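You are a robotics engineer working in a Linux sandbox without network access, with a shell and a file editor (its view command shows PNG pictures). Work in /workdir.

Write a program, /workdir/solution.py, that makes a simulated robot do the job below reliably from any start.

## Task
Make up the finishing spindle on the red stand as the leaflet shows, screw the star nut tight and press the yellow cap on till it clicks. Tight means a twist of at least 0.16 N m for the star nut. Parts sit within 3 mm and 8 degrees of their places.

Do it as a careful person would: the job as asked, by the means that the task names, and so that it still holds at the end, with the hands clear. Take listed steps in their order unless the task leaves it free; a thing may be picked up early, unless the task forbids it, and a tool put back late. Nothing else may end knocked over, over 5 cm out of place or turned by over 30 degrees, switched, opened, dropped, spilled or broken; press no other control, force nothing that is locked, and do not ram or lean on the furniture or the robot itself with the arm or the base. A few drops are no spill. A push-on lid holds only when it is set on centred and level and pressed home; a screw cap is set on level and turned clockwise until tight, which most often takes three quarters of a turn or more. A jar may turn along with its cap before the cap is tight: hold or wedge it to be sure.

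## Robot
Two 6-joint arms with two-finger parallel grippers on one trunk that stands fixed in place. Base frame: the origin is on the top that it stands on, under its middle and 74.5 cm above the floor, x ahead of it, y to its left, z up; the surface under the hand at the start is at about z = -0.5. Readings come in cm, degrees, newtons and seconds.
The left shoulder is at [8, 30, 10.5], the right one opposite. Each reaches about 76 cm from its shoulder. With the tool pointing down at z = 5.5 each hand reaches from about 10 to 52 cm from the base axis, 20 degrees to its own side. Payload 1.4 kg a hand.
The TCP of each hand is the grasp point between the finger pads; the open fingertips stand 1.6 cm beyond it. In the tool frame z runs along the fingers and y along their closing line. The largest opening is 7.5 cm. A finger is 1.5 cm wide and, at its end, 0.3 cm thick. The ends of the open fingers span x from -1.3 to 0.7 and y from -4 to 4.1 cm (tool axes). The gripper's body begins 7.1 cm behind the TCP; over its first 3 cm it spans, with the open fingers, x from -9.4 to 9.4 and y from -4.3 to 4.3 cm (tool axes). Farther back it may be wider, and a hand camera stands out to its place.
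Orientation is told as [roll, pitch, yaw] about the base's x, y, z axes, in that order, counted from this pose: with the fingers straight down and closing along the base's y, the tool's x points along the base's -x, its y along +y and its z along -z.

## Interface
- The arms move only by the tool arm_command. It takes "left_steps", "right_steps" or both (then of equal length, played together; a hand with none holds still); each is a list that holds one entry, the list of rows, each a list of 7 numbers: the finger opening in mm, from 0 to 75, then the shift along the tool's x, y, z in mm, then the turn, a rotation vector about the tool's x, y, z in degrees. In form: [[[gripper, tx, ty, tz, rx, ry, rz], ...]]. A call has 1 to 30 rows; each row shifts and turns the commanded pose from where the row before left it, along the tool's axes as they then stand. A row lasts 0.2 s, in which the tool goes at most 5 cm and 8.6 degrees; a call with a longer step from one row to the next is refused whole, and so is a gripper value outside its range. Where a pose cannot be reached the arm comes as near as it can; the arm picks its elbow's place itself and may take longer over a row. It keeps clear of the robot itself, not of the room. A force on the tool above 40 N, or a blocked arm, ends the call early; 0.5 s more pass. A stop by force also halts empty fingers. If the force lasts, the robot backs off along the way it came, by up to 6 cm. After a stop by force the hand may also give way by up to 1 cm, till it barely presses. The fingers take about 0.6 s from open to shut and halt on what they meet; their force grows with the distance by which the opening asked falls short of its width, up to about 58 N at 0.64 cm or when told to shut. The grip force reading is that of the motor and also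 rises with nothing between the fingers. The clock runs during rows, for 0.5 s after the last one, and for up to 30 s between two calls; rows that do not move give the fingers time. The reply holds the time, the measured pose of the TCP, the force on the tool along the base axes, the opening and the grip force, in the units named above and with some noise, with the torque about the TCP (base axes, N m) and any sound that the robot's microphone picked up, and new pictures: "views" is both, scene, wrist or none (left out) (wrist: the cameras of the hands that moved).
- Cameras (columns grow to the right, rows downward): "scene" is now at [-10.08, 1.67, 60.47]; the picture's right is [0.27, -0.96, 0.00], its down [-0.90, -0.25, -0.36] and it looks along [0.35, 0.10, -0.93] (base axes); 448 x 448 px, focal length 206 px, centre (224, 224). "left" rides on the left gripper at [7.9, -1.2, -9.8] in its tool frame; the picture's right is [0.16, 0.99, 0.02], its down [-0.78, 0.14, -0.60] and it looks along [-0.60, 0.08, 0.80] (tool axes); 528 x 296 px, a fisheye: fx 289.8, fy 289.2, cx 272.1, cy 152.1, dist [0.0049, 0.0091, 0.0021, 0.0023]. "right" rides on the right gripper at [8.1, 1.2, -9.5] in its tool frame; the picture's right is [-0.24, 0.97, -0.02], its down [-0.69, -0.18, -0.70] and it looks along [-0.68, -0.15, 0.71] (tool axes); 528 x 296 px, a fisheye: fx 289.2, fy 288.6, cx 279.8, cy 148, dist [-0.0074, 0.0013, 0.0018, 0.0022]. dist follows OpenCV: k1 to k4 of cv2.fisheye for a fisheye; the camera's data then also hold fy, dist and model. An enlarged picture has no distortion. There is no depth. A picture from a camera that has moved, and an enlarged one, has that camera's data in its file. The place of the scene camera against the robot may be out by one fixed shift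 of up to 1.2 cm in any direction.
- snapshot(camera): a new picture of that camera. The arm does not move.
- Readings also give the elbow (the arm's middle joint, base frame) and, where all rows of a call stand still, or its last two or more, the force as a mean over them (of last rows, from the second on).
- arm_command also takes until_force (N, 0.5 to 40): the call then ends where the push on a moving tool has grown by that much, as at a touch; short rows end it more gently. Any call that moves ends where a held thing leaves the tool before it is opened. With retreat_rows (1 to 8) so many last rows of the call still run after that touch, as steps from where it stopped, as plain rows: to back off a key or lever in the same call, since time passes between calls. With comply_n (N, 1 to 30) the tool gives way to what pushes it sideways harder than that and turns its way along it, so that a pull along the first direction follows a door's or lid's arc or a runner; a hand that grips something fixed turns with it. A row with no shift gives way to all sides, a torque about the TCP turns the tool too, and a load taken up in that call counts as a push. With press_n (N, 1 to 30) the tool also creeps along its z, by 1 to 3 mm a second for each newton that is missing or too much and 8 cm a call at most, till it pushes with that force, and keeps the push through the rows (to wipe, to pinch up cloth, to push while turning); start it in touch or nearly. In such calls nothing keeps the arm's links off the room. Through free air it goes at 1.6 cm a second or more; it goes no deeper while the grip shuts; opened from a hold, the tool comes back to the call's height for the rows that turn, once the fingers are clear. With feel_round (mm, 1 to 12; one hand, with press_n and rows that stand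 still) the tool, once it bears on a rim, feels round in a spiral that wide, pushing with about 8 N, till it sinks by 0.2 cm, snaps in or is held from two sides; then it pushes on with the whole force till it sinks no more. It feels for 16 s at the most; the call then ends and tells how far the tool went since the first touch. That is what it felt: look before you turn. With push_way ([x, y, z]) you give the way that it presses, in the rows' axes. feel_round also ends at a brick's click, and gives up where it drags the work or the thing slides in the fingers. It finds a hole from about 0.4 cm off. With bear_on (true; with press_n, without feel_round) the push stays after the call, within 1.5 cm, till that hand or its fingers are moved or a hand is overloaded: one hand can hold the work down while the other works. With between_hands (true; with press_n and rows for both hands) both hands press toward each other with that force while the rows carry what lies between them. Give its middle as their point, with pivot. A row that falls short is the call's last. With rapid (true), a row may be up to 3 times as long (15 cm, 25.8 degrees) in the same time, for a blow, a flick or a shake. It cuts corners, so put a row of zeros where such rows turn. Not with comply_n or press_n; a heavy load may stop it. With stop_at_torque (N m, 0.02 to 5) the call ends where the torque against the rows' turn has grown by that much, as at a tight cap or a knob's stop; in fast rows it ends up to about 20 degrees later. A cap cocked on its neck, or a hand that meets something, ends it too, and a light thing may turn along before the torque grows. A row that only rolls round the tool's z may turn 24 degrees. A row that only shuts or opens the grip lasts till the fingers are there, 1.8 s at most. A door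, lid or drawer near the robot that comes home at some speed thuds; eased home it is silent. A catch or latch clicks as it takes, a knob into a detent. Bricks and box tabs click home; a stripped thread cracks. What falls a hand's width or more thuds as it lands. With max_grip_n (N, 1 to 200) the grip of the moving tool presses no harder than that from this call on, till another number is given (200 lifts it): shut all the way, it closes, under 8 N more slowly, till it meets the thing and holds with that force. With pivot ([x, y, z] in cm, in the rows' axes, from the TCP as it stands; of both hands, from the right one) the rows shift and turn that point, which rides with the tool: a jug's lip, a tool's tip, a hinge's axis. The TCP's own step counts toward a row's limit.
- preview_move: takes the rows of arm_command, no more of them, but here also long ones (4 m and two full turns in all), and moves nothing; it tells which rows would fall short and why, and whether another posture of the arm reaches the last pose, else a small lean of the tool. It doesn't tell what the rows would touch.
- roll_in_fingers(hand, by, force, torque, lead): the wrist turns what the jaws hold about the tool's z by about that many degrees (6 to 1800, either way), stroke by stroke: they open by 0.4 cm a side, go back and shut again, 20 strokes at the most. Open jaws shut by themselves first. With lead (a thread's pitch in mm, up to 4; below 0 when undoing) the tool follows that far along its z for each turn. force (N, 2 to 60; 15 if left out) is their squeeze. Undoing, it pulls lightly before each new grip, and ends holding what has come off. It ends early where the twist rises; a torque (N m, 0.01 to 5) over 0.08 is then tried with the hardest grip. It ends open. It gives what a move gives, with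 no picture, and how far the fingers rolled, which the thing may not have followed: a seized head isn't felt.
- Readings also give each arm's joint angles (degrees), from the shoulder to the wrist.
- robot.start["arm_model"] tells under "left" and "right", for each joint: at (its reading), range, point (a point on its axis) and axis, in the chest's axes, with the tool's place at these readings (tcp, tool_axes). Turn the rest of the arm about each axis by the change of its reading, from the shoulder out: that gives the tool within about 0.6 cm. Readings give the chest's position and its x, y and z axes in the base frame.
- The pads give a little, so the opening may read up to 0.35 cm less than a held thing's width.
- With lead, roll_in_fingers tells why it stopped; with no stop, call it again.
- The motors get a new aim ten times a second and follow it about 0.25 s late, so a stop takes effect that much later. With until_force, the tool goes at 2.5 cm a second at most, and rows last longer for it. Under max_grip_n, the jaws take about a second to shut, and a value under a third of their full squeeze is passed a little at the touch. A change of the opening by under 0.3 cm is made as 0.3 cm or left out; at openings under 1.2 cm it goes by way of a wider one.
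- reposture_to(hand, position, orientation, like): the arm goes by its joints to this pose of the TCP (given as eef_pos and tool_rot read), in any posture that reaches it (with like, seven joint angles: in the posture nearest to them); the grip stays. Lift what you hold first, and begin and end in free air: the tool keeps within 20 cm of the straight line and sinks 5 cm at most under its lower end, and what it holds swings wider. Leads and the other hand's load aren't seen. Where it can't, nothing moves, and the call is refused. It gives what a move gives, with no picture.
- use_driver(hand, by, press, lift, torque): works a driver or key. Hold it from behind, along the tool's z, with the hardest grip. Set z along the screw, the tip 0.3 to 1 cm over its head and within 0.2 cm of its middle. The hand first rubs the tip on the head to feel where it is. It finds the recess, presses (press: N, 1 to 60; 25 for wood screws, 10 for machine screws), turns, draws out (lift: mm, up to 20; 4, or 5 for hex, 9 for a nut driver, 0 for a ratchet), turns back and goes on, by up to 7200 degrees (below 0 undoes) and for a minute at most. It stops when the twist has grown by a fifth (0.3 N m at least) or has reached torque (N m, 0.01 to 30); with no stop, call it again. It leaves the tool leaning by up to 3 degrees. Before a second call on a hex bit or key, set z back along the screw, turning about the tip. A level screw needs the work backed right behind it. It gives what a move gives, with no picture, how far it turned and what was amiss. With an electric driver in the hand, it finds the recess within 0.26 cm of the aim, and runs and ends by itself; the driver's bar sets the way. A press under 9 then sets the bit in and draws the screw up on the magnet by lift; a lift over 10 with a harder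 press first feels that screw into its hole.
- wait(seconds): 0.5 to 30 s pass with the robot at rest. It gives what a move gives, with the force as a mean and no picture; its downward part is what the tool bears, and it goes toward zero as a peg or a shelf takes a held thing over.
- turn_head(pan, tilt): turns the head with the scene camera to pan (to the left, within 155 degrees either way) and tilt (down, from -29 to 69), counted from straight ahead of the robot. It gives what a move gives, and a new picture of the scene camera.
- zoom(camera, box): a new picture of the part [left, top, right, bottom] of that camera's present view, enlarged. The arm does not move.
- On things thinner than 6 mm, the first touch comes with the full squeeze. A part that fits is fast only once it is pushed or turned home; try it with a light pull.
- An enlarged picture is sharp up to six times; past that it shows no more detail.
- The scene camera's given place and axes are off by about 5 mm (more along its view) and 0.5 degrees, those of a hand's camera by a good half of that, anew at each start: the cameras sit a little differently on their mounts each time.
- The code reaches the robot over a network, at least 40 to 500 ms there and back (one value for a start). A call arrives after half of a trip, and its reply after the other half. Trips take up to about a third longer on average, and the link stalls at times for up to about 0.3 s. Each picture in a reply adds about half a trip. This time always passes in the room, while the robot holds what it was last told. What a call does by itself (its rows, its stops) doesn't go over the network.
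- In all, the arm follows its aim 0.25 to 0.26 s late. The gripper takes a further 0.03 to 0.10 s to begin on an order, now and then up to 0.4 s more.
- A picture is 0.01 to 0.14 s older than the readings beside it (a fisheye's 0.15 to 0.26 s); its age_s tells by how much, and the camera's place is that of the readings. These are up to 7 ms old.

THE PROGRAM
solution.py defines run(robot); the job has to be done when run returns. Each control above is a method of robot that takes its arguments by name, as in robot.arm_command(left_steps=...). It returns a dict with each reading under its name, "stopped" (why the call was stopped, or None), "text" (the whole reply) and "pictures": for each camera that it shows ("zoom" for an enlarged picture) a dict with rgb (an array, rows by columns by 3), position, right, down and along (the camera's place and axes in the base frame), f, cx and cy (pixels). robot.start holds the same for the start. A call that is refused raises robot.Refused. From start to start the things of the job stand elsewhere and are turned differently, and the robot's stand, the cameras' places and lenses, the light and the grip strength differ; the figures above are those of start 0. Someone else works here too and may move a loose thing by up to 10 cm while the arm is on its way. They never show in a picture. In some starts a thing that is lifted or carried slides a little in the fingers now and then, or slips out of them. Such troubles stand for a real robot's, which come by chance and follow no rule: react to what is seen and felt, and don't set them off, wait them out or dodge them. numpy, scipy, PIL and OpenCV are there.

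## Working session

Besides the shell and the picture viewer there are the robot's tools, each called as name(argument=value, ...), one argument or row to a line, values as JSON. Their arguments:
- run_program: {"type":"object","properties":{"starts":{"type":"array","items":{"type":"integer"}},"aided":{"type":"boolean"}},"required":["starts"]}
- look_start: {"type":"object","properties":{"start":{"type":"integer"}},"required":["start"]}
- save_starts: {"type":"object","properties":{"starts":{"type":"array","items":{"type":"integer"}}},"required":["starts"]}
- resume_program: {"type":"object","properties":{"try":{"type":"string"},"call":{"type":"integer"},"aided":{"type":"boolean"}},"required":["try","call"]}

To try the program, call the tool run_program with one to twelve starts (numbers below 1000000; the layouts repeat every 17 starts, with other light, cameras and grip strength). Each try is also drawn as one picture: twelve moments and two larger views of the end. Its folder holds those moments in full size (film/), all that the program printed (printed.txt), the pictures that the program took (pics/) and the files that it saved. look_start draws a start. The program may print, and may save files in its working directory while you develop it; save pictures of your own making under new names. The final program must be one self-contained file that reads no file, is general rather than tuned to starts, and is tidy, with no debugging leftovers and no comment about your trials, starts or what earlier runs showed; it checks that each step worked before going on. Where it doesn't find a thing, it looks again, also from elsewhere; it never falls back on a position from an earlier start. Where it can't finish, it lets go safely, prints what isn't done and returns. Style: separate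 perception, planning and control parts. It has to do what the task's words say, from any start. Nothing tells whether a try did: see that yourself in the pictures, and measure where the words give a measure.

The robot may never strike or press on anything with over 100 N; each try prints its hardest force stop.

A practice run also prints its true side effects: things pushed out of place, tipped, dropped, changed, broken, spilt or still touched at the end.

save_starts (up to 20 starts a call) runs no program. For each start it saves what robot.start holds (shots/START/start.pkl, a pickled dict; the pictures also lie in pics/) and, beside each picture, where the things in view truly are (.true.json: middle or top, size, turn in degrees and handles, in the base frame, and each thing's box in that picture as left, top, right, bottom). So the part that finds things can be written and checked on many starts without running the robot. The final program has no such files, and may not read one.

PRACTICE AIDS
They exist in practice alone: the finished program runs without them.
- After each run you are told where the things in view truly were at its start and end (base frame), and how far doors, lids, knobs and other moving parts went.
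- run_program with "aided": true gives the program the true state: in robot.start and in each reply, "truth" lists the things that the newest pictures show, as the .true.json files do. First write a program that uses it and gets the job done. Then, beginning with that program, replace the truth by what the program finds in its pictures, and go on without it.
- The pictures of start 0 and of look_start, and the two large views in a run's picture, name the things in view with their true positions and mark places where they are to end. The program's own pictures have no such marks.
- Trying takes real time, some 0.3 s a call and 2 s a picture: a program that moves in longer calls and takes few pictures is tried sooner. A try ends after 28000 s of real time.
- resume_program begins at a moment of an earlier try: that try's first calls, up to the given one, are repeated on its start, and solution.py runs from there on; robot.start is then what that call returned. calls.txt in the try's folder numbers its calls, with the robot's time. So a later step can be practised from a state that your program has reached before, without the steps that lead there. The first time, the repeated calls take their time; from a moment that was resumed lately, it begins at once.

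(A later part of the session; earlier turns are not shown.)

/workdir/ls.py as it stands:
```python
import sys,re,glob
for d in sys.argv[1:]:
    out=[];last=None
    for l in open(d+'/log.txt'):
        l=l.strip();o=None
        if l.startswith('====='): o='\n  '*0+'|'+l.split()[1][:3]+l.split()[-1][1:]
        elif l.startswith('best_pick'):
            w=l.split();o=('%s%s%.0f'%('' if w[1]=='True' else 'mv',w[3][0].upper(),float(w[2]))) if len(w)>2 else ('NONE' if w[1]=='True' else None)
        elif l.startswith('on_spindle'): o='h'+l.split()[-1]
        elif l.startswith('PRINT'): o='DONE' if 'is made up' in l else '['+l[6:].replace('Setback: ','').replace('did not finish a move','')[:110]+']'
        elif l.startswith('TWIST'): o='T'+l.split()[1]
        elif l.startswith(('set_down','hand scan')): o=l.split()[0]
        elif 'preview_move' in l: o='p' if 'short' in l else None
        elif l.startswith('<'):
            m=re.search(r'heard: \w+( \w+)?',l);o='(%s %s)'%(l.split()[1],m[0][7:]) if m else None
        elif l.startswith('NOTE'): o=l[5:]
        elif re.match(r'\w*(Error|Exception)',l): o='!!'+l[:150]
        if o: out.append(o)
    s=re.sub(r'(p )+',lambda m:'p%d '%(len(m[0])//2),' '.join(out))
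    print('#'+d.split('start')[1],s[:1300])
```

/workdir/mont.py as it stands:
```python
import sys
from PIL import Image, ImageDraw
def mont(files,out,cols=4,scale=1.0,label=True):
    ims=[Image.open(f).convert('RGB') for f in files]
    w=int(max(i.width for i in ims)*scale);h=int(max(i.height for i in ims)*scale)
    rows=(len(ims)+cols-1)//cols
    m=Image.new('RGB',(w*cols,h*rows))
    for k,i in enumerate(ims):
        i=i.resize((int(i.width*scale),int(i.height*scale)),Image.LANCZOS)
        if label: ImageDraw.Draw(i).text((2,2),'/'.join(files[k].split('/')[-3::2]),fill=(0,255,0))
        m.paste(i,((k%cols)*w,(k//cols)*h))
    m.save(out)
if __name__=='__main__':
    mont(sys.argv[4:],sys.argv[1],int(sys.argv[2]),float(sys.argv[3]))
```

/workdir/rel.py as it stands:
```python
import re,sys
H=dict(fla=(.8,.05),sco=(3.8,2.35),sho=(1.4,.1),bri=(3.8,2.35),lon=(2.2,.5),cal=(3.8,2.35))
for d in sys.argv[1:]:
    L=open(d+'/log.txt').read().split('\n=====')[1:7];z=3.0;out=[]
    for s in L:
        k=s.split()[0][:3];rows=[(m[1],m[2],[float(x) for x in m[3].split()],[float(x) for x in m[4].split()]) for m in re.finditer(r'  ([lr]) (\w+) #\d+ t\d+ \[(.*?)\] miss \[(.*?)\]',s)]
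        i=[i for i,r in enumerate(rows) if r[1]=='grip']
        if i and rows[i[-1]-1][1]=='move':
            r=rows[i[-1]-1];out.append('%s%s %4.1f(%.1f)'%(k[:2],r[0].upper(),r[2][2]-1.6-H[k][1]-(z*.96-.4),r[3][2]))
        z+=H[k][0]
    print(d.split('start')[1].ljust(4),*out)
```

run_program(
  starts=[106,110,112,115,117,203,204,205,207,209,211,216],
  aided=true,
)

```text
start 106: the program ran to its end; ended at 1090 s after 620 calls; force stops 0; side effects: none; picture: runs/037_start106/film.png
truly, at the start (base frame, cm): spindle flange middle [38.4, -10.2, 0.3], turned -120.0 degrees; scouring drum middle [36.6, -48.5, 1.8], turned -94.0 degrees; short spacer middle [12.4, -50.5, 0.6], turned 146.0 degrees; bristle wheel middle [27.9, 17.7, 1.8], turned 1.0 degrees; long spacer middle [36.4, -17.9, 1.0], turned 82.0 degrees; calico mop middle [16.8, -62.5, 1.8], turned 35.0 degrees; spindle flange middle [35.8, -34.6, 0.3], turned -179.0 degrees; star nut middle [15.2, 7.6, 0.9], turned -66.0 degrees; thread cap middle [27.2, -1.5, 0.9], turned -46.0 degrees; spindle leaflet middle [56.1, -16.3, 14.2], turned -91.0 degrees; sandal footbed middle [39.2, 56.0, 2.8], turned -2.0 degrees; jute platform middle [39.7, 67.8, 1.9], turned -2.0 degrees; parts board middle [40.9, 67.7, 1.7], turned -92.0 degrees; burnishing wax tin middle [65.2, -63.1, 2.7], turned -122.0 degrees
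truly, at the end (base frame, cm): spindle flange middle [26.0, -20.2, 18.6], turned -80.0 degrees; scouring drum middle [26.0, -20.2, 5.5], turned -32.0 degrees; bristle wheel middle [26.0, -20.2, 10.5], turned -92.0 degrees; calico mop middle [26.0, -20.3, 16.4], turned 86.0 degrees; star nut middle [26.0, -20.2, 20.1], turned -95.0 degrees; thread cap middle [26.0, -20.2, 22.3], turned -53.0 degrees; spindle leaflet middle [56.1, -16.3, 14.2], turned -91.0 degrees; sandal footbed middle [39.2, 56.0, 2.8], turned -2.0 degrees

start 110: the program ran to its end; ended at 1165 s after 765 calls; force stops 0; side effects: none; picture: runs/037_start110/film.png
truly, at the start (base frame, cm): spindle flange middle [29.2, 10.6, 0.1], turned -155.0 degrees; scouring drum middle [30.3, -54.7, 1.6], turned -59.0 degrees; short spacer middle [13.4, -23.6, 0.4], turned -166.0 degrees; bristle wheel middle [24.4, 37.4, 1.6], turned -35.0 degrees; long spacer middle [16.4, 4.7, 0.8], turned -21.0 degrees; calico mop middle [31.8, -36.4, 1.6], turned 51.0 degrees; spindle flange middle [30.7, -23.0, 0.1], turned 117.0 degrees; star nut middle [32.8, 1.1, 0.7], turned 81.0 degrees; thread cap middle [12.0, 11.8, 0.7], turned 90.0 degrees; spindle leaflet middle [55.8, -3.9, 12.4], turned -102.0 degrees; sandal footbed middle [43.4, 61.0, 2.8], turned 11.0 degrees; burnishing wax tin middle [58.5, -57.3, 2.7], turned -135.0 degrees; jute platform middle [41.0, 72.8, 1.8], turned 11.0 degrees
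truly, at the end (base frame, cm): spindle flange middle [26.1, -9.0, 3.1], turned 177.0 degrees; scouring drum middle [26.1, -8.9, 5.4], turned 26.0 degrees; bristle wheel middle [26.1, -9.0, 10.5], turned -154.0 degrees; long spacer middle [26.1, -9.0, 13.4], turned -60.0 degrees; calico mop middle [9.2, 14.5, 2.7], turned 79.0 degrees; spindle flange middle [30.7, -23.0, 0.1], turned 117.0 degrees; star nut middle [32.8, 1.1, 0.7], turned 81.0 degrees; sandal footbed middle [43.4, 61.0, 2.8], turned 11.0 degrees

start 112: the program ran to its end; ended at 1148 s after 663 calls; force stops 0; side effects: none; picture: runs/037_start112/film.png
truly, at the start (base frame, cm): spindle flange middle [24.0, 40.8, -0.2], turned -97.0 degrees; scouring drum middle [18.9, -11.1, 1.2], turned 103.0 degrees; short spacer middle [15.0, 4.8, 0.1], turned -122.0 degrees; bristle wheel middle [19.7, -31.0, 1.2], turned -176.0 degrees; long spacer middle [34.4, 30.6, 0.4], turned 92.0 degrees; calico mop middle [38.3, 59.2, 1.2], turned -3.0 degrees; spindle flange middle [33.1, 8.2, -0.2], turned -19.0 degrees; star nut middle [33.6, 46.4, 0.3], turned 106.0 degrees; thread cap middle [13.8, 52.7, 0.3], turned 172.0 degrees; burnishing wax tin middle [61.4, -30.1, 2.6], turned -147.0 degrees; sandal footbed middle [37.3, 86.7, 2.4], turned 18.0 degrees; jute platform middle [33.7, 98.0, 1.4], turned 18.0 degrees; parts board middle [34.9, 98.4, 1.2], turned -72.0 degrees; oddments tray middle [17.0, -63.9, 0.6], turned -93.0 degrees
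truly, at the end (base frame, cm): spindle flange middle [23.7, 15.3, 17.8], turned 160.0 degrees; scouring drum middle [23.7, 15.4, 4.8], turned 147.0 degrees; bristle wheel middle [23.7, 15.4, 9.8], turned -153.0 degrees; long spacer middle [23.7, 15.4, 12.7], turned 50.0 degrees; calico mop middle [23.7, 15.4, 15.6], turned -93.0 degrees; spindle flange middle [23.7, 15.4, 2.6], turned -24.0 degrees; star nut middle [23.7, 15.4, 19.2], turned 58.0 degrees; thread cap middle [23.7, 15.4, 21.4], turned 35.0 degrees; spindle leaflet middle [54.6, 17.8, 12.3], turned -81.0 degrees; burnishing wax tin middle [61.4, -30.1, 2.6], turned -147.0 degrees

start 115: the program ran to its end; ended at 1496 s after 818 calls; force stops 0; side effects: none; picture: runs/037_start115/film.png
truly, at the start (base frame, cm): spindle flange middle [7.0, 11.5, 0.1], turned 122.0 degrees; scouring drum middle [29.6, -29.6, 1.5], turned -107.0 degrees; short spacer middle [24.2, -5.5, 0.4], turned -162.0 degrees; bristle wheel middle [32.7, 29.1, 1.5], turned -31.0 degrees; long spacer middle [28.5, -3.2, 0.8], turned 60.0 degrees; calico mop middle [5.3, -50.3, 1.5], turned 114.0 degrees; spindle flange middle [26.7, -53.9, 0.1], turned 46.0 degrees; star nut middle [25.4, 7.8, 0.7], turned 49.0 degrees; thread cap middle [7.3, -8.5, 0.7], turned -131.0 degrees; spindle leaflet middle [50.3, -21.7, 12.9], turned -93.0 degrees; sandal footbed middle [23.6, 58.4, 2.4], turned -15.0 degrees; burnishing wax tin middle [53.4, -64.1, 2.8], turned -115.0 degrees; jute platform middle [26.5, 68.8, 1.5], turned -15.0 degrees; parts board middle [27.6, 68.4, 1.3], turned -105.0 degrees; valet box leaflet middle [81.3, -15.5, 12.9], turned 77.0 degrees
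truly, at the end (base frame, cm): spindle flange middle [19.8, -16.6, 18.4], turned 45.0 degrees; scouring drum middle [19.8, -16.6, 5.3], turned 30.0 degrees; bristle wheel middle [19.8, -16.6, 10.3], turned -90.0 degrees; calico mop middle [19.9, -16.6, 16.2], turned -31.0 degrees; star nut middle [19.8, -16.6, 19.9], turned 113.0 degrees; thread cap middle [19.8, -16.6, 22.1], turned -131.0 degrees; spindle leaflet middle [50.3, -21.7, 12.9], turned -93.0 degrees; sandal footbed middle [23.6, 58.4, 2.4], turned -15.0 degrees

start 117: the program ran to its end; ended at 1190 s after 747 calls; force stops 0; side effects: none; picture: runs/037_start117/film.png
truly, at the start (base frame, cm): spindle flange middle [32.9, -20.4, -0.4], turned -158.0 degrees; scouring drum middle [18.7, -28.4, 1.1], turned -153.0 degrees; short spacer middle [44.2, -39.9, -0.1], turned 153.0 degrees; bristle wheel middle [25.2, 30.8, 1.1], turned -58.0 degrees; long spacer middle [1.5, 15.8, 0.3], turned -165.0 degrees; calico mop middle [27.5, -52.0, 1.1], turned 90.0 degrees; spindle flange middle [29.2, -13.2, -0.4], turned -9.0 degrees; star nut middle [33.0, 51.9, 0.2], turned -150.0 degrees; thread cap middle [34.2, 22.0, 0.2], turned -20.0 degrees; spindle leaflet middle [51.3, 7.0, 13.3], turned -88.0 degrees; burnishing wax tin middle [66.4, -43.3, 2.1], turned 133.0 degrees
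truly, at the end (base frame, cm): spindle flange middle [25.4, -2.4, 18.2], turned -127.0 degrees; scouring drum middle [25.4, -2.4, 4.8], turned -85.0 degrees; bristle wheel middle [25.4, -2.4, 10.0], turned -146.0 degrees; calico mop middle [25.4, -2.4, 15.9], turned -145.0 degrees; star nut middle [25.4, -2.4, 19.7], turned -142.0 degrees; thread cap middle [25.4, -2.4, 21.9], turned -64.0 degrees; spindle leaflet middle [51.3, 7.0, 13.3], turned -88.0 degrees

start 203: the program ran to its end; ended at 988 s after 621 calls; force stops 0; side effects: none; picture: runs/037_start203/film.png
truly, at the start (base frame, cm): spindle flange middle [39.6, 0.8, -0.6], turned 58.0 degrees; scouring drum middle [26.2, -45.8, 0.8], turned -46.0 degrees; short spacer middle [37.7, -18.4, -0.3], turned -103.0 degrees; bristle wheel middle [33.5, 29.6, 0.8], turned 63.0 degrees; long spacer middle [18.1, -43.0, 0.0], turned 107.0 degrees; calico mop middle [21.1, -64.8, 0.8], turned -82.0 degrees; spindle flange middle [28.6, -5.8, -0.6], turned -130.0 degrees; star nut middle [45.1, 5.5, -0.1], turned 101.0 degrees; thread cap middle [20.7, 2.9, -0.1], turned -178.0 degrees; spindle leaflet middle [58.9, -20.4, 12.0], turned -83.0 degrees; sandal footbed middle [40.0, 51.8, 1.8], turned 21.0 degrees; jute platform middle [36.2, 62.0, 0.9], turned 21.0 degrees; parts board middle [37.3, 62.4, 0.7], turned -69.0 degrees
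truly, at the end (base frame, cm): spindle flange middle [27.6, -19.6, 2.2], turned 68.0 degrees; scouring drum middle [27.6, -19.6, 4.3], turned 32.0 degrees; bristle wheel middle [27.6, -19.5, 9.1], turned 32.0 degrees; calico mop middle [27.6, -19.5, 14.7], turned -30.0 degrees; spindle flange middle [27.6, -19.5, 16.8], turned -113.0 degrees; star nut middle [27.6, -19.5, 18.2], turned 180.0 degrees; thread cap middle [27.6, -19.5, 20.3], turned 144.0 degrees; sandal footbed middle [40.0, 51.8, 1.8], turned 21.0 degrees; spindle leaflet middle [58.9, -20.4, 12.0], turned -83.0 degrees; jute platform middle [36.2, 62.0, 0.9], turned 21.0 degrees

start 204: the program ran to its end; ended at 1448 s after 735 calls; force stops 0; side effects: none; picture: runs/037_start204/film.png
truly, at the start (base frame, cm): spindle flange middle [44.7, 37.1, -0.1], turned 48.0 degrees; scouring drum middle [-1.9, 17.0, 1.3], turned 95.0 degrees; short spacer middle [8.1, 14.9, 0.2], turned -50.0 degrees; bristle wheel middle [69.5, 25.7, 1.3], turned -54.0 degrees; long spacer middle [29.1, 31.2, 0.6], turned 152.0 degrees; calico mop middle [-12.7, -1.2, 1.3], turned -101.0 degrees; spindle flange middle [41.5, 2.8, -0.1], turned -140.0 degrees; star nut middle [32.1, 2.6, 0.5], turned -118.0 degrees; thread cap middle [21.7, 3.6, 0.5], turned -61.0 degrees; spindle leaflet middle [40.5, -13.8, 13.4], turned -170.0 degrees; valet box leaflet middle [37.9, -49.1, 13.4], turned 16.0 degrees
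truly, at the end (base frame, cm): spindle flange middle [30.8, 14.0, 2.7], turned -51.0 degrees; scouring drum middle [30.8, 14.0, 4.9], turned -115.0 degrees; bristle wheel middle [30.8, 14.0, 9.8], turned -55.0 degrees; long spacer middle [30.8, 14.1, 12.6], turned 97.0 degrees; calico mop middle [30.8, 14.0, 15.5], turned -51.0 degrees; spindle flange middle [30.8, 14.1, 17.6], turned 175.0 degrees; star nut middle [30.8, 14.0, 19.0], turned -3.0 degrees; thread cap middle [30.8, 14.0, 21.2], turned -42.0 degrees; spindle leaflet middle [40.5, -13.8, 13.4], turned -170.0 degrees; valet box leaflet middle [37.9, -49.1, 13.4], turned 16.0 degrees

start 205: the program ran to its end; ended at 1273 s after 667 calls; force stops 0; side effects: none; picture: runs/037_start205/film.png
truly, at the start (base frame, cm): spindle flange middle [47.2, 22.3, 0.1], turned -164.0 degrees; scouring drum middle [19.5, -25.4, 1.6], turned 175.0 degrees; short spacer middle [15.3, 22.3, 0.4], turned 17.0 degrees; bristle wheel middle [25.7, -49.4, 1.6], turned -74.0 degrees; long spacer middle [11.5, -8.4, 0.8], turned 55.0 degrees; calico mop middle [18.9, 37.1, 1.6], turned -89.0 degrees; spindle flange middle [33.1, -21.9, 0.1], turned 42.0 degrees; star nut middle [36.5, 20.0, 0.7], turned 122.0 degrees; thread cap middle [28.6, 11.3, 0.7], turned -34.0 degrees; spindle leaflet middle [57.5, -5.9, 13.0], turned -86.0 degrees; burnishing wax tin middle [59.6, -53.8, 2.7], turned -147.0 degrees; sandal footbed middle [43.0, 70.5, 2.8], turned -6.0 degrees
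truly, at the end (base frame, cm): spindle flange middle [25.5, -4.5, 3.0], turned 154.0 degrees; scouring drum middle [25.5, -4.4, 5.3], turned -156.0 degrees; bristle wheel middle [25.5, -4.4, 10.4], turned 25.0 degrees; calico mop middle [25.5, -4.4, 16.2], turned 144.0 degrees; spindle flange middle [25.5, -4.4, 18.4], turned 87.0 degrees; star nut middle [25.5, -4.4, 19.9], turned 70.0 degrees; thread cap middle [25.5, -4.4, 22.1], turned -58.0 degrees

start 207: the program ran to its end; ended at 1066 s after 665 calls; force stops 0; side effects: none; picture: runs/037_start207/film.png
truly, at the start (base frame, cm): spindle flange middle [14.4, 11.5, -0.3], turned -82.0 degrees; scouring drum middle [14.7, -7.6, 1.1], turned -62.0 degrees; short spacer middle [37.2, 21.5, -0.1], turned -72.0 degrees; bristle wheel middle [14.1, 54.7, 1.1], turned -75.0 degrees; long spacer middle [25.3, 27.2, 0.3], turned -38.0 degrees; calico mop middle [29.7, -31.8, 1.1], turned -121.0 degrees; spindle flange middle [31.2, -8.8, -0.3], turned -137.0 degrees; star nut middle [32.8, -0.8, 0.2], turned 54.0 degrees; thread cap middle [31.5, 38.3, 0.2], turned 164.0 degrees; spindle leaflet middle [58.4, 19.2, 12.5], turned -93.0 degrees; burnishing wax tin middle [55.2, -39.5, 2.2], turned -132.0 degrees
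truly, at the end (base frame, cm): spindle flange middle [26.6, 11.9, 17.4], turned -42.0 degrees; scouring drum middle [26.6, 11.9, 4.7], turned -38.0 degrees; short spacer middle [26.5, 11.9, 7.1], turned -78.0 degrees; bristle wheel middle [26.6, 11.9, 9.6], turned -157.0 degrees; long spacer middle [26.6, 11.9, 12.4], turned -11.0 degrees; calico mop middle [26.6, 11.9, 15.2], turned -37.0 degrees; star nut middle [26.6, 11.9, 18.8], turned 126.0 degrees; thread cap middle [26.6, 11.9, 21.0], turned 101.0 degrees; burnishing wax tin middle [55.2, -39.5, 2.2], turned -132.0 degrees; spindle leaflet middle [58.4, 19.2, 12.5], turned -93.0 degrees

start 209: the program ran to its end; ended at 1028 s after 620 calls; force stops 0; side effects: none; picture: runs/037_start209/film.png
truly, at the start (base frame, cm): spindle flange middle [29.4, 16.0, -0.3], turned -117.0 degrees; scouring drum middle [16.6, -18.2, 1.1], turned 147.0 degrees; short spacer middle [38.3, 3.2, 0.0], turned 30.0 degrees; bristle wheel middle [38.9, -48.4, 1.1], turned -119.0 degrees; long spacer middle [30.5, -27.1, 0.4], turned -43.0 degrees; calico mop middle [29.1, 32.1, 1.1], turned -6.0 degrees; spindle flange middle [9.8, -9.1, -0.3], turned 32.0 degrees; star nut middle [41.6, -21.3, 0.3], turned 107.0 degrees; thread cap middle [8.2, 9.8, 0.3], turned -66.0 degrees; spindle leaflet middle [58.4, 0.0, 11.6], turned -94.0 degrees; sandal footbed middle [30.8, 65.5, 2.4], turned 4.0 degrees; sole cement tin middle [76.2, 54.4, 4.5], turned 73.0 degrees
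truly, at the end (base frame, cm): spindle flange middle [26.7, -11.7, 2.5], turned -151.0 degrees; scouring drum middle [26.8, -11.7, 4.6], turned 154.0 degrees; short spacer middle [26.8, -11.7, 7.0], turned 8.0 degrees; bristle wheel middle [26.7, -11.6, 9.5], turned -25.0 degrees; calico mop middle [26.7, -11.6, 15.0], turned -86.0 degrees; spindle flange middle [26.7, -11.6, 17.2], turned -30.0 degrees; star nut middle [26.7, -11.6, 18.5], turned -51.0 degrees; thread cap middle [26.7, -11.6, 20.7], turned -120.0 degrees

start 211: the program ran to its end; ended at 927 s after 583 calls; force stops 0; side effects: none; picture: runs/037_start211/film.png
truly, at the start (base frame, cm): spindle flange middle [28.4, 22.8, -0.6], turned 51.0 degrees; scouring drum middle [8.3, -13.9, 0.9], turned -34.0 degrees; short spacer middle [26.1, -2.9, -0.3], turned 73.0 degrees; bristle wheel middle [33.4, 54.1, 0.9], turned 117.0 degrees; long spacer middle [31.0, 37.4, 0.1], turned 122.0 degrees; calico mop middle [32.4, -14.4, 0.9], turned 32.0 degrees; spindle flange middle [36.5, 0.7, -0.6], turned 21.0 degrees; star nut middle [16.9, 2.7, 0.0], turned -111.0 degrees; thread cap middle [23.1, 34.7, 0.0], turned 27.0 degrees; spindle leaflet middle [59.7, 15.8, 12.2], turned -106.0 degrees; burnishing wax tin middle [65.7, -46.8, 2.1], turned -134.0 degrees
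truly, at the end (base frame, cm): spindle flange middle [28.4, 10.9, 2.3], turned 82.0 degrees; scouring drum middle [28.4, 11.0, 4.5], turned 25.0 degrees; bristle wheel middle [28.4, 10.9, 9.5], turned 25.0 degrees; long spacer middle [28.4, 11.0, 12.4], turned 68.0 degrees; calico mop middle [28.3, 10.9, 15.3], turned 26.0 degrees; spindle flange middle [28.3, 10.9, 17.5], turned -13.0 degrees; star nut middle [28.4, 10.9, 18.9], turned 118.0 degrees; thread cap middle [28.4, 10.9, 21.1], turned -72.0 degrees; spindle leaflet middle [59.7, 15.8, 12.2], turned -106.0 degrees

start 216: the program ran to its end; ended at 1137 s after 675 calls; force stops 0; side effects: none; picture: runs/037_start216/film.png
truly, at the start (base frame, cm): spindle flange middle [19.5, -19.1, -0.1], turned 173.0 degrees; scouring drum middle [39.0, -23.0, 1.2], turned -128.0 degrees; short spacer middle [24.8, 10.0, 0.1], turned -64.0 degrees; bristle wheel middle [37.1, 47.1, 1.2], turned 11.0 degrees; long spacer middle [36.1, 3.1, 0.5], turned 84.0 degrees; calico mop middle [43.7, -41.3, 1.2], turned -78.0 degrees; spindle flange middle [26.0, -32.7, -0.1], turned -100.0 degrees; star nut middle [14.7, 21.8, 0.4], turned -40.0 degrees; thread cap middle [31.4, 8.0, 0.4], turned 105.0 degrees; spindle leaflet middle [57.5, -10.1, 11.8], turned -84.0 degrees; burnishing wax tin middle [62.6, -47.7, 2.7], turned -48.0 degrees; sandal footbed middle [33.5, 72.4, 2.6], turned 2.0 degrees
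truly, at the end (base frame, cm): spindle flange middle [26.0, -4.0, 17.2], turned -161.0 degrees; scouring drum middle [26.0, -4.1, 4.8], turned -88.0 degrees; bristle wheel middle [26.1, -4.1, 9.6], turned -88.0 degrees; long spacer middle [26.1, -4.0, 12.3], turned 67.0 degrees; calico mop middle [26.0, -4.0, 15.1], turned -28.0 degrees; star nut middle [26.0, -4.1, 18.6], turned 104.0 degrees; thread cap middle [26.0, -4.1, 20.7], turned 86.0 degrees; spindle leaflet middle [57.5, -10.1, 11.8], turned -84.0 degrees
```

```bash
cd /workdir && python ls.py runs/037_*; python rel.py runs/037_*
```

```text
#106 mvR1 set_down |fla147 R15 h0.6 |sco209 R17 h0.12 |sho273 R10 h-0.02 |bri333 R16 h0.44 |lon397 R4 h0.22 |cal450 R12 h0.17 |fla506 R4 h0.05 |sta554 R3 h1.38 T0.07 T0.74 h0.36 |thr1006 R4 h1.04 (613 snap) h0.76 DONE
#110 mvR19 set_down |fla141 L6 h0.51 |sco209 R5 h0.19 |sho277 R4 h0.2 |bri335 L4 h0.44 |lon400 R2 h0.36 |cal461 R2 [the right arm : stopped in row 7 (right hand): the held thing left the tool; the commanded pose is now the mea] hNone hand hand hand hand hand hand hand hand [the calico mop1 is nowhere to be seen.] hNone hand hand hand hand hand hand hand hand [the calico mop1 is nowhere to be seen.] hNone hand hand hand hand hand hand hand hand [the calico mop1 is nowhere to be seen.] hNone hand hand hand hand hand hand hand hand [the calico mop1 is nowhere to be seen.] hNone hand hand hand hand hand hand hand hand [the calico mop1 is nowhere to be seen.] hNone [The spindle is not made up: the calico mop1 could not be put on; still to be fitted: calico mop, flange, star n]
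#112 |fla91 R8 h0.52 |sco164 R7 h0.09 |sho229 R4 h0.08 |bri290 p8 NONE p2 mvR9 set_down R4 h0.37 |lon390 L3 h0.33 |cal437 L4 h0.2 |fla490 L1 h0.13 |sta536 L1 h1.42 T0.1 T0.73 h0.26 |thr1070 L3 h0.93 (656 snap) h0.89 DONE
#115 |fla106 p1 R16 p11 h0.39 |sco185 R18 mvR0 set_down L5 h0.14 |sho308 L5 h0.22 |bri379 L4 h0.45 |lon451 L3 h0.38 |cal509 p3 R12 h0.22 |fla576 p2 R3 h0.14 |sta632 R2 h1.59 T0.04 T0.7 h0.47 |thr1191 R6 [the thread cap1 does not go over the spindle's tip.] set_down hNone R4 h0.65 (811 snap) h0.46 DONE
#117 mvL5 |fla88 R6 [the right arm : stopped in row 8 (right hand): the held thing left the tool; the commanded pose is now the mea] hNone R8 h0.39 |sco176 p5 L13 h0.13 |sho241 R3 h0.23 |bri294 L4 h0.43 |lon350 p2 R17 mvR6 h0.24 |cal409 R1 h0.19 |fla460 hand hand R0 [the right arm : stopped in row 8 (right hand): the held thing left the tool; the commanded pose is now the mea] hNone R0 [the right arm : out of reach.] h0.16 |sta548 L0 [the left arm : stopped in row 14 (left hand): the held thing left the tool; the commanded pose is now the meas] hNone L0 h1.72 T0.05 T0.7 h0.5 |thr1099 L1 h0.59 (740 snap) h0.42 DONE
#203 |fla85 R10 p2 h0.4 |sco147 R9 h0.08 |sho201 L12 h-0.08 |bri262 L8 h0.4 |lon325 R5 h0.3 |cal370 R3 h0.16 |fla415 R2 h0.06 |sta461 R0 h1.32 T0.01 T0.82 h0.35 |thr894 R1 h0.63 (614 snap) h0.46 DONE
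#204 mvL1 set_down |fla125 L7 h0.63 |sco189 p8 L22 mvL1 set_down L5 h0.14 |sho350 p10 L43 mvL5 set_down L3 h-0.07 |bri476 L6 h0.38 |lon571 L3 h0.17 |cal626 L6 h0.22 |fla732 L3 h0.18 |sta787 L0 h1.51 T0.04 T0.79 h0.4 |thr1341 L1 h0.53 (728 snap) h0.39 DONE
#205 |fla107 L5 h0.44 |sco181 L3 h0.11 |sho261 p1 R6 h0.36 |bri338 R2 [the right arm : stopped in row 9 (right hand): the held thing left the tool; the commanded pose is now the mea] hNone R2 [the bristle wheel is not where it was seen.] hNone R2 h0.43 |lon456 L3 h0.37 |cal520 L10 h0.16 |fla582 R0 h0.15 |sta634 L0 h1.58 T0.06 T0.54 h0.52 |thr1170 L1 h0.68 (660 snap) h0.64 DONE
#207 |fla86 R6 h0.2 |sco148 R5 h0.08 |sho208 L5 h0.4 |bri259 L7 h0.42 |lon320 R3 p3 h0.26 |cal386 R2 h0.2 |fla439 L3 [the flange does not sit in the fingers as it should.] (346 thud) hNone R0 h0.14 |sta547 R1 h1.41 T0.07 T0.71 h0.45 |thr994 L1 h0.42 (658 snap) h0.29 DONE
#209 |fla89 L5 h0.47 |sco156 L3 h0.11 |sho228 L3 h0.03 |bri288 R4 h0.41 |lon347 R3 h0.2 |cal395 L1 h0.12 |fla453 R1 h0.07 |sta502 R1 h1.24 T0.07 T0.68 h0.4 |thr941 R1 (589 snap) h0.8 h0.8 DONE
#211 |fla83 L8 h0.17 |sco141 L6 h0.07 |sho198 R3 h0.2 |bri253 L4 h0.41 |lon307 L3 h0.21 |cal356 L2 h0.16 |fla403 R2 h0.09 |sta447 R1 h1.36 T0.02 T0.85 h0.44 |thr857 L3 h0.58 (576 snap) h0.36 DONE
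#216 |fla95 L5 [the flange is not where it was seen.] hNone R8 h0.49 |sco197 R4 h0.14 |sho263 R3 h0.37 |bri324 L2 h0.4 |lon386 L4 h0.31 |cal441 R1 h0.17 |fla495 hand hand NONE mvR10 set_down R0 h0.18 |sta596 p4 R18 p2 mvL11 h1.37 T0.04 T0.56 h0.54 |thr1050 L1 h0.65 (668 snap) h0.61 DONE
106  flR  2.9(0.4) scR  1.1(-0.1) shR  2.6(0.3) brR  1.2(0.0) loR  2.4(0.2) caR  1.5(0.2)
110  flL  1.5(-0.1) scR  1.6(0.5) shR  1.2(0.4) brL  1.0(0.1) loR  1.7(0.9) caR -11.5(-0.5)
112  flR  1.7(0.4) scR  0.8(0.5) shR  0.3(0.2) brR -0.1(0.1) loL  2.1(-0.0) caL  1.2(0.3)
115  flR  5.5(0.3) scL  1.3(0.8) shL  1.0(0.2) brL  2.8(2.0) loL  1.5(0.3) caR  1.7(0.3)
117  flR  1.5(0.4) scL  0.7(-0.1) shR  0.6(0.2) brL  0.2(0.1) loR  1.0(0.4) caR  1.1(-0.0)
203  flR  1.9(0.2) scR  0.6(0.3) shL  1.1(1.1) brL  0.9(1.3) loR  0.8(-0.0) caR  0.1(-0.0)
204  flL  2.5(0.5) scL  1.9(1.5) shL  1.0(0.6) brL  0.5(0.3) loL  1.5(1.1) caL  0.9(0.4)
205  flL  2.6(0.6) scL  1.3(0.6) shR  1.2(0.1) brR  0.5(0.3) loL  0.3(-0.3) caL  1.6(0.1)
207  flR  2.1(0.5) scR  1.6(1.0) shL  0.2(-0.1) brL  0.6(0.4) loR  0.7(0.0) caR  0.9(0.4)
209  flL  2.7(0.9) scL  1.9(1.1) shL  0.6(0.2) brR -0.0(-0.1) loR  1.3(0.9) caL  0.4(0.3)
211  flL  2.4(0.4) scL  0.9(0.5) shR  0.7(0.6) brL  0.8(0.4) loL  1.4(0.8) caL  1.1(0.2)
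216  flR  1.3(-0.2) scR -0.0(0.0) shR  0.2(-0.1) brL -0.2(-0.0) loL  0.5(0.1) caR  0.3(0.1)
```

```bash
cd /workdir && ./sl runs/037_start110 'held thing left' 8 3; echo; ./sl runs/037_start207 'does not sit' 10 6; echo; ./sl runs/037_start117 'hand out of reach' 6 4; ls runs/037_start110/film | head -20; ls runs/037_start110/pics | tail -3
```

```text
 sight 71 #305 off [-0.07 -0.02 0.04] lean [0.5 0.28] yaw 20.2 (-0.2) sup 0.60
 r move #306 t472 [ 30.2 -36.03 4.78] miss [0.1 0.13 0.04] g 5.99
 r settle #308 t474 [ 30. -36.21 4.69] miss [-0.09 -0.05 -0.06] g 5.99
 r move #309 t476 [ 30.16 -36.16 3.97] miss [0.07 0. 0.02] g 5.99
 r grip #310 t478 [ 30.16 -36.17 3.97] miss [ 0.07 -0.01 0.02] g 4.2
 r move #311 t479 [ 29.45 -36.06 6.44] miss [-0.65 0.1 -0.5 ] g 4.2
 sight 72 #312 off [-0.03 0.01 0.01] lean [2.18 0.32] yaw -40.2 (0.1) sup 0.47
 held tilt 42.0 twist 0.0 tip [-0.17 -0.02 2.31] roll 0.9
 < 317 arm_command stopped in row 7 (right hand): the held thing left the tool
PRINT Setback: the right arm did not finish a move: stopped in row 7 (right hand): the held thing left the tool
 r grip #319 t494 [18.04 -4.95 29.79] miss [ 0.02 -0.01 -0. ] g 5.99
 r swing #321 t500 [ 32.04 -34.61 35.47] miss [ 0.05 -0.03 0.19] g 5.99

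 l swing #328 t471 [25.46 11.71 26.31] miss [-0.14 0.48 -0.26] g 4.6
 sight 78 #329 off [ 0.14 -0.1 0.21] lean [-0.05 1.38] yaw -6.8 (0.1) sup 0.59
 l move #330 t472 [25.77 11.39 26.56] miss [ 0.04 0.23 -0.12] g 4.6
 sight 79 #331 off [ 0.19 -0.15 0.15] lean [0.16 1.19] yaw -5.1 (1.8) sup 0.69
 sight 80 #332 off [ 1.23 -0.5 -0.03] lean [ 2.86 -2.55] yaw -41.9 (-0.0) sup 0.45
 held tilt 56.0 twist 0.0 tip [-0.18 -1.15 1.42] roll 1.1
 l move #333 t475 [24.58 11.67 25.25] miss [ 0.13 -0.06 -0.27] g 4.6
 l settle #336 t478 [24.44 11.73 25.4 ] miss [-0. 0. -0.13] g 4.6
 l move #337 t480 [24.48 11.61 23.36] miss [ 0.03 -0.11 0.64] g 4.6
 sight 81 #338 off [-0.48 -0.99 1.42] lean [-12.56 5.74] yaw -42.3 (-0.3) sup 0.19
PRINT Setback: the flange does not sit in the fingers as it should.
 l move #340 t482 [24.53 11.59 27.74] miss [0.08 0.01 0.07] g 4.6
 < 344 arm_command stopped in row 13 (left hand): the force on the tool changed by as much as was asked
 < 346 arm_command heard: thud
 l grip #346 t491 [24.55 11.47 23.44] miss [0. 0. 0.] g 6.71
 l move #347 t493 [24.59 11.25 28.88] miss [ 0.04 -0.22 0.43] g 6.71
 l swing #349 t498 [32.06 34.14 35.81] miss [ 0.06 -0.45 0.52] g 6.71

 r move #393 t533 [25.57 -2.25 25.45] miss [-0.07 -0.16 0.38] g 4.79
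 r settle #394 t534 [25.64 -2.1 25.18] miss [ 0. -0.01 0.1 ] g 4.79
 r move #395 t536 [25.53 -2.11 21.96] miss [-0.1 -0.02 -0.32] g 4.79
 sight 91 #396 off [-0.01 -0.01 0.01] lean [0.55 0.71] yaw 54.6 (-0.0) sup 0.55
 held tilt 30.2 twist 0.0 tip [-0.03 -0.01 0.34] roll 0.1
 r move #397 t538 [25.52 -2.17 20.12] miss [-0.12 -0.08 -0.2 ] g 4.79
 < 398 arm_command right hand out of reach, : row 1 (row 1: the arm can't take that pose from this posture; short by 0.0 cm and 3.0 degrees)
PRINT Setback: the right arm did not finish a move: out of reach.
 r move #401 t542 [25.67 -2.03 25.49] miss [0.15 0.1 0.38] g 6.89
 r swing #403 t548 [ 31.67 -34.59 35.73] miss [-0.32 -0. 0.45] g 6.89
 sight 92 on spindle [-0.11 0.08 0.16] lean [-0.21 0.21] sup 0.67
00_0s.png
01_277s.png
02_672s.png
03_783s.png
04_819s.png
05_938s.png
06_952s.png
07_1034s.png
08_1059s.png
09_1081s.png
10_1116s.png
11_1165s.png
809_scene.png
810_zoom.json
810_zoom.png
```

View /workdir/runs/037_start110/film.png

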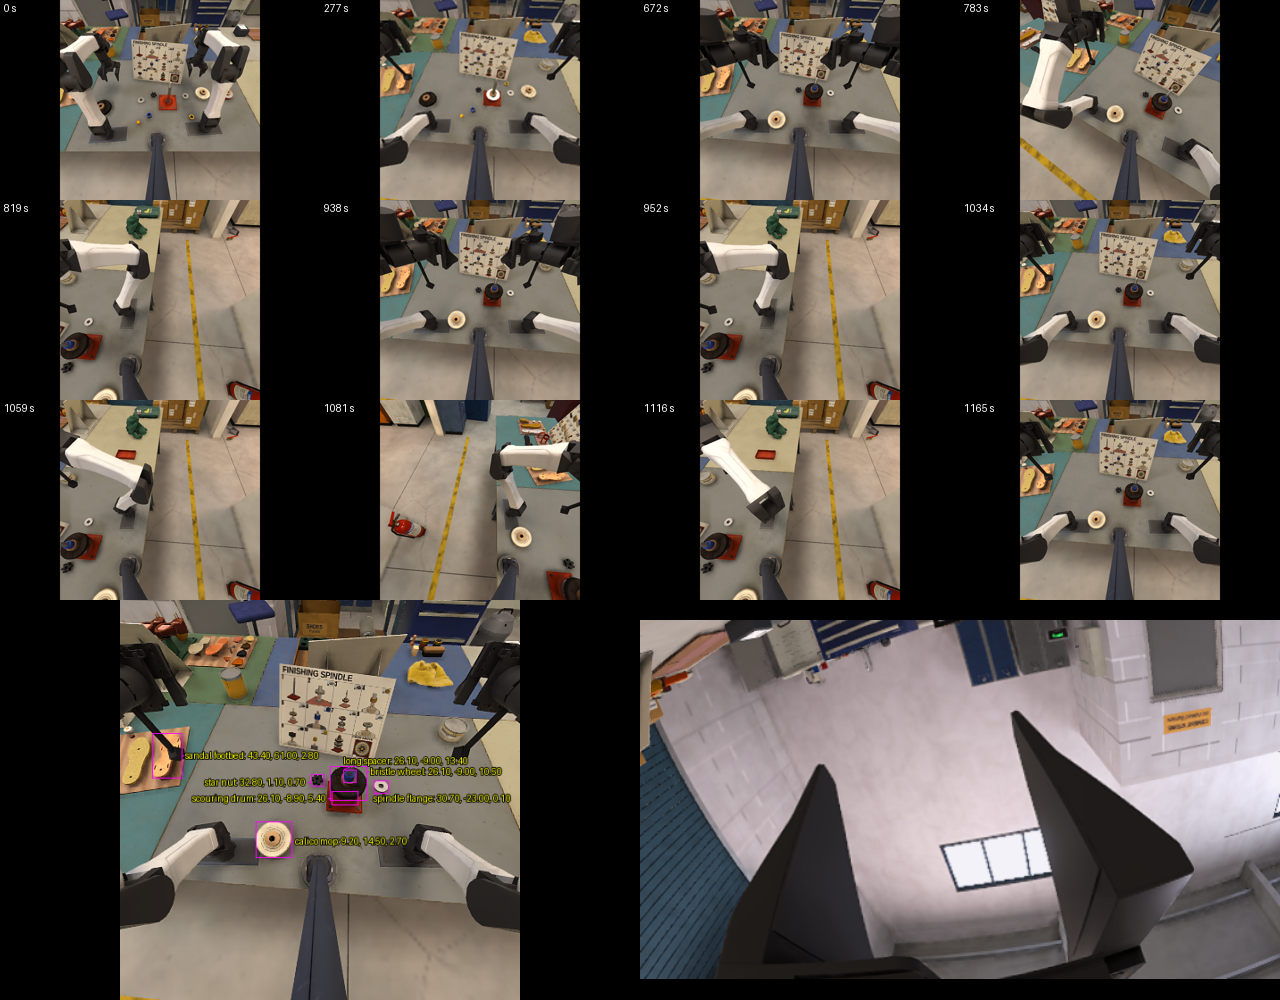

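```bash
cd /workdir && ./sl runs/037_start207 'does not sit' 20 0 | head -10; ./sl runs/037_start115 '===== thread' 0 34 | tail -26; python mont.py pics/m.png 5 0.55 runs/037_start207/s07[679].jpg runs/037_start207/s08[01].jpg
```

```text
 sight 75 #316 off [-0.52 -0.04 0.18] lean [1.13 0.83] yaw -0.0 (-0.0) sup 0.71
 l move #317 t455 [12.9 11.76 3.72] miss [ 0.17 0.06 -0.06] g 6.71
 sight 76 #318 off [-0.03 -0.29 -0.14] lean [0.95 0.86] yaw -0.1 (-0.0) sup 0.70
 l move #319 t457 [12.79 11.51 2.35] miss [ 0.08 0.06 -0.1 ] g 6.71
 l settle #319 t457 [12.79 11.51 2.35] miss [ 0.08 0.06 -0.1 ] g 6.71
 l move #320 t458 [12.74 11.36 1.77] miss [ 0.03 -0.09 0.12] g 6.71
 l grip #321 t460 [12.73 11.31 1.66] miss [ 0.02 -0.14 0.01] g 4.6
 l move #322 t461 [12.82 11.95 4.34] miss [ 0.11 0.5 -0.31] g 4.6
 sight 77 #323 off [-1.35 1.12 -1.03] lean [13.98 -3.75] yaw -16.5 (-0.0) sup 0.36
 held tilt 52.6 twist 0.0 tip [ 1.15 -0.71 1.42] roll 1.0
 sight 101 #638 off [-0.26 0.04 0.06] lean [ 0.39 -0.93] yaw 0.1 (0.0) sup 0.85
 r move #639 t1213 [ 8.72 -7.92 3.01] miss [ 0.22 -0.08 -0. ] g 3.98M [-0.2, 0.05, 0.08]
 r settle #642 t1216 [ 8.47 -7.91 2.96] miss [-0.04 -0.07 -0.05] g 3.98M [-0.09, -0.1, -0.12]
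 r move #643 t1218 [ 8.57 -7.92 2.21] miss [ 0.06 -0.08 -0. ] g 3.98M [-0.14, -0.11, -0.05]
 r grip #644 t1220 [ 8.54 -7.91 2.09] miss [ 0.03 -0.07 -0.12] g 2.09M [-0.09, -0.11, -0.07]
 r move #645 t1222 [ 8.45 -7.79 5. ] miss [-0.06 0.05 -0.21] g 2.09M [0.13, -0.04, 0.0]
 sight 102 #646 off [0.03 0.03 0.09] lean [ 0.1 -0.58] yaw 41.9 (-0.0) sup 0.71
 held tilt 37.5 twist 0.0 tip [-0.23 -0. 0.25] roll -0.4
 r swing #651 t1233 [ 21.17 -16.89 26.31] miss [ 0.09 -0.18 -0.02] g 2.09M [0.13, -0.05, 0.11]
 sight 103 #652 off [-0.01 -0.04 0.11] lean [-0.23 -0.36] yaw -6.1 (-36.1) sup 0.51
 r move #653 t1235 [ 20.95 -16.67 26.67] miss [-0.13 0.08 0.24] g 2.09M [0.09, -0.07, 0.08]
 sight 104 #654 off [-0.07 -0.09 0.1 ] lean [-0.14 -0.27] yaw 53.5 (23.5) sup 0.53
 sight 105 #655 off [-0. 0. 0.01] lean [-0.44 -0.19] yaw 41.7 (0.0) sup 0.68
 held tilt 37.5 twist 0.0 tip [-0.23 -0. 0.24] roll -0.4
 r move #656 t1239 [ 21.05 -16.9 25.5 ] miss [ 0.02 -0.11 0.09] g 2.09M [-0.12, 0.12, -0.12]
 r settle #661 t1245 [ 21.03 -16.8 25.41] miss [-0. -0. -0.01] g 2.09M [-0.04, 0.16, 0.04]
 r move #662 t1247 [ 21.09 -16.76 24.02] miss [0.06 0.04 1.1 ] g 2.09M [0.09, 0.08, 0.01]
 r move #663 t1248 [ 21.08 -16.85 25. ] miss [ 0.05 -0.06 -0.01] g 2.09M [0.15, -0.05, 0.01]
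 r move #664 t1250 [ 21.01 -16.83 24. ] miss [ 0.04 -0.03 1.08] g 2.09M [0.04, 0.08, 0.03]
 r move #665 t1252 [ 21. -16.91 24.97] miss [ 0.03 -0.12 -0.04] g 2.09M [0.12, -0.08, 0.07]
 r move #666 t1254 [ 21.01 -16.79 23.95] miss [0.02 0.04 1.03] g 2.09M [-0.02, 0.01, -0.08]
 r move #667 t1256 [ 21.09 -16.79 25.08] miss [0.1 0.05 0.06] g 2.09M [0.09, -0.11, -0.04]
 r move #668 t1258 [ 21.13 -16.75 23.93] miss [0.1 0.02 1.01] g 2.09M [0.06, 0.09, 0.03]
 r move #669 t1260 [ 21. -16.9 25.02] miss [-0.03 -0.14 0. ] g 2.09M [0.1, -0.08, 0.06]
 r move #670 t1262 [ 20.98 -16.85 23.95] miss [ 0.05 -0.03 1.03] g 2.09M [0.03, 0.07, 0.14]
 r move #671 t1264 [ 20.96 -16.92 25.08] miss [ 0.03 -0.1 0.07] g 2.09M [0.11, -0.12, 0.08]
```

View /workdir/pics/m.png

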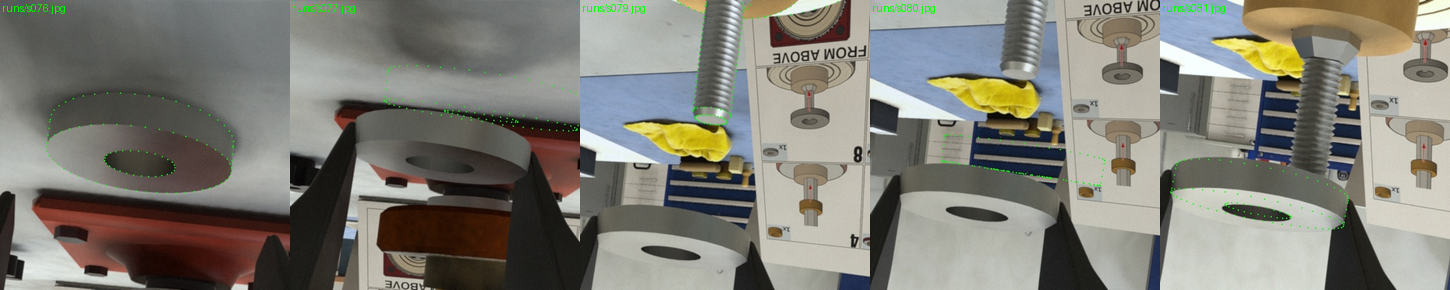

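```bash
cd /workdir && awk '/===== thread/{f=1} f' runs/037_start115/log.txt | grep -v "    cal" | sed 's/ lag .*//; s/  */ /g' | awk '/sight|held|PRINT|settle/{print; next} /move/{gsub(/[][]/," "); if($7<24.5 && $7>20) printf "(%s %s %s) ", $5,$6,$7}' | cut -c1-330 | sed -n 7,40p; python mont.py pics/m.png 6 0.5 runs/037_start115/s10[4578].jpg runs/037_start115/s11[01].jpg
```

```text
 sight 103 #652 off [-0.01 -0.04 0.11] lean [-0.23 -0.36] yaw -6.1 (-36.1) sup 0.51
 sight 104 #654 off [-0.07 -0.09 0.1 ] lean [-0.14 -0.27] yaw 53.5 (23.5) sup 0.53
 sight 105 #655 off [-0. 0. 0.01] lean [-0.44 -0.19] yaw 41.7 (0.0) sup 0.68
 held tilt 37.5 twist 0.0 tip [-0.23 -0. 0.24] roll -0.4
 r settle #661 t1245 [ 21.03 -16.8 25.41] miss [-0. -0. -0.01] g 2.09
(21.09 -16.76 24.02) (21.01 -16.83 24.) (21.01 -16.79 23.95) (21.13 -16.75 23.93) (20.98 -16.85 23.95) (21.03 -16.81 23.93) (20.98 -16.7 23.93) (20.93 -16.77 23.89) (21. -16.74 23.87) (20.98 -16.81 23.88)  sight 106 #683 off [-0.01 -0.01 0.15] lean [-1.24 -0.91] yaw 41.7 (0.0) sup 0.69
 held tilt 35.9 twist 0.0 tip [-0.21 -0. 0.1 ] roll -0.2
 sight 107 #688 off [-0.06 -0.11 0.07] lean [ 0.11 -0.08] yaw 53.2 (23.1) sup 0.51
 sight 108 #690 off [-0.02 -0.14 0.06] lean [ 0.05 -0.11] yaw 53.3 (23.2) sup 0.52
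 sight 109 #691 off [ 0.02 0.01 -0.01] lean [0.16 0.26] yaw 41.0 (0.0) sup 0.65
 held tilt 35.8 twist 0.0 tip [-0.24 0. 0.1 ] roll -0.2
 r settle #693 t1295 [ 21.1 -16.77 25.23] miss [-0.01 0.06 -0.03] g 2.09
(21.18 -16.74 23.91) (21.08 -16.87 23.9) (21.13 -16.94 23.86) (21.13 -16.74 23.86) (21.03 -16.8 23.83) (21.1 -16.93 23.82) (21.17 -16.82 23.84) (21.08 -16.89 23.79) (21.17 -16.76 23.77) (21.07 -16.88 23.77)  sight 110 #715 off [-0. -0.01 0.13] lean [-1.22 -0.8 ] yaw 41.1 (0.0) sup 0.66
 held tilt 34.6 twist 0.0 tip [-0.23 0. -0.02] roll -0.1
 sight 111 #720 off [-0.12 -0.06 0.12] lean [ 0.11 -0.04] yaw 53.4 (23.3) sup 0.51
 sight 112 #722 off [-0.02 -0.13 0.07] lean [-0. -0.07] yaw 53.4 (23.3) sup 0.51
 sight 113 #723 off [-0.01 -0. 0. ] lean [0.12 0.13] yaw 41.8 (0.0) sup 0.64
 held tilt 34.6 twist 0.0 tip [-0.22 0. -0.02] roll -0.1
 r settle #725 t1346 [ 21.18 -16.79 25.18] miss [0.02 0.01 0.02] g 2.09
(21.18 -16.78 23.78) (21.2 -16.75 23.74) (21.07 -16.72 23.73) (21.19 -16.75 23.74) (21.04 -16.85 23.73) (21.13 -17.11 23.74) (21.11 -16.84 23.72) (21.09 -16.99 23.69) (21.17 -16.9 23.72) (21.07 -16.78 23.72)  sight 114 #747 off [ 0.03 -0.05 0.07] lean [-1.51 0.69] yaw 40.9 (-0.0) sup 0.61
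 held tilt 34.1 twist 0.0 tip [-0.22 0.06 -0.09] roll 1.0
PRINT Setback: the thread cap does not go over the spindle's tip.
 sight 115 on spindle [ 0.28 0.37 -0.15] lean [1.02 0.96] sup 0.19
 sight 116 #759 off [-0.05 -0.12 -0.01] lean [ 0.02 -0.01] yaw -0.0 (-0.0) sup 0.83
 sight 117 #765 off [ 0.11 0.09 -0.26] lean [0.4 0.58] yaw 0.0 (0.0) sup 0.87
 sight 118 #767 off [0.04 0.18 0.03] lean [0.24 0.19] yaw 0.0 (-0.0) sup 0.82
 r settle #770 t1423 [ 37.54 -32.84 2.44] miss [ 0.08 0. -0.05] g 3.98
 sight 119 #774 off [ 0.13 -0.02 -0.07] lean [1.12 0.07] yaw -5.7 (0.0) sup 0.65
 held tilt 38.4 twist 0.0 tip [-0.33 0.01 0.41] roll 0.1
 sight 120 #779 off [ 0.01 -0.1 0.05] lean [ 0.03 -0.42] yaw 53.2 (23.1) sup 0.51
 sight 121 #781 off [-0.04 -0.08 0.08] lean [-0.16 -0.43] yaw 53.5 (23.4) sup 0.51
 sight 122 #782 off [-0.01 -0. 0.01] lean [0.31 0.41] yaw 41.0 (0.0) sup 0.70
 held tilt 38.3 twist 0.0 tip [-0.32 0. 0.4 ] roll 0.1
 r settle #791 t1453 [ 20.96 -16.97 25.71] miss [-0.08 -0.07 0.14] g 2.07
```

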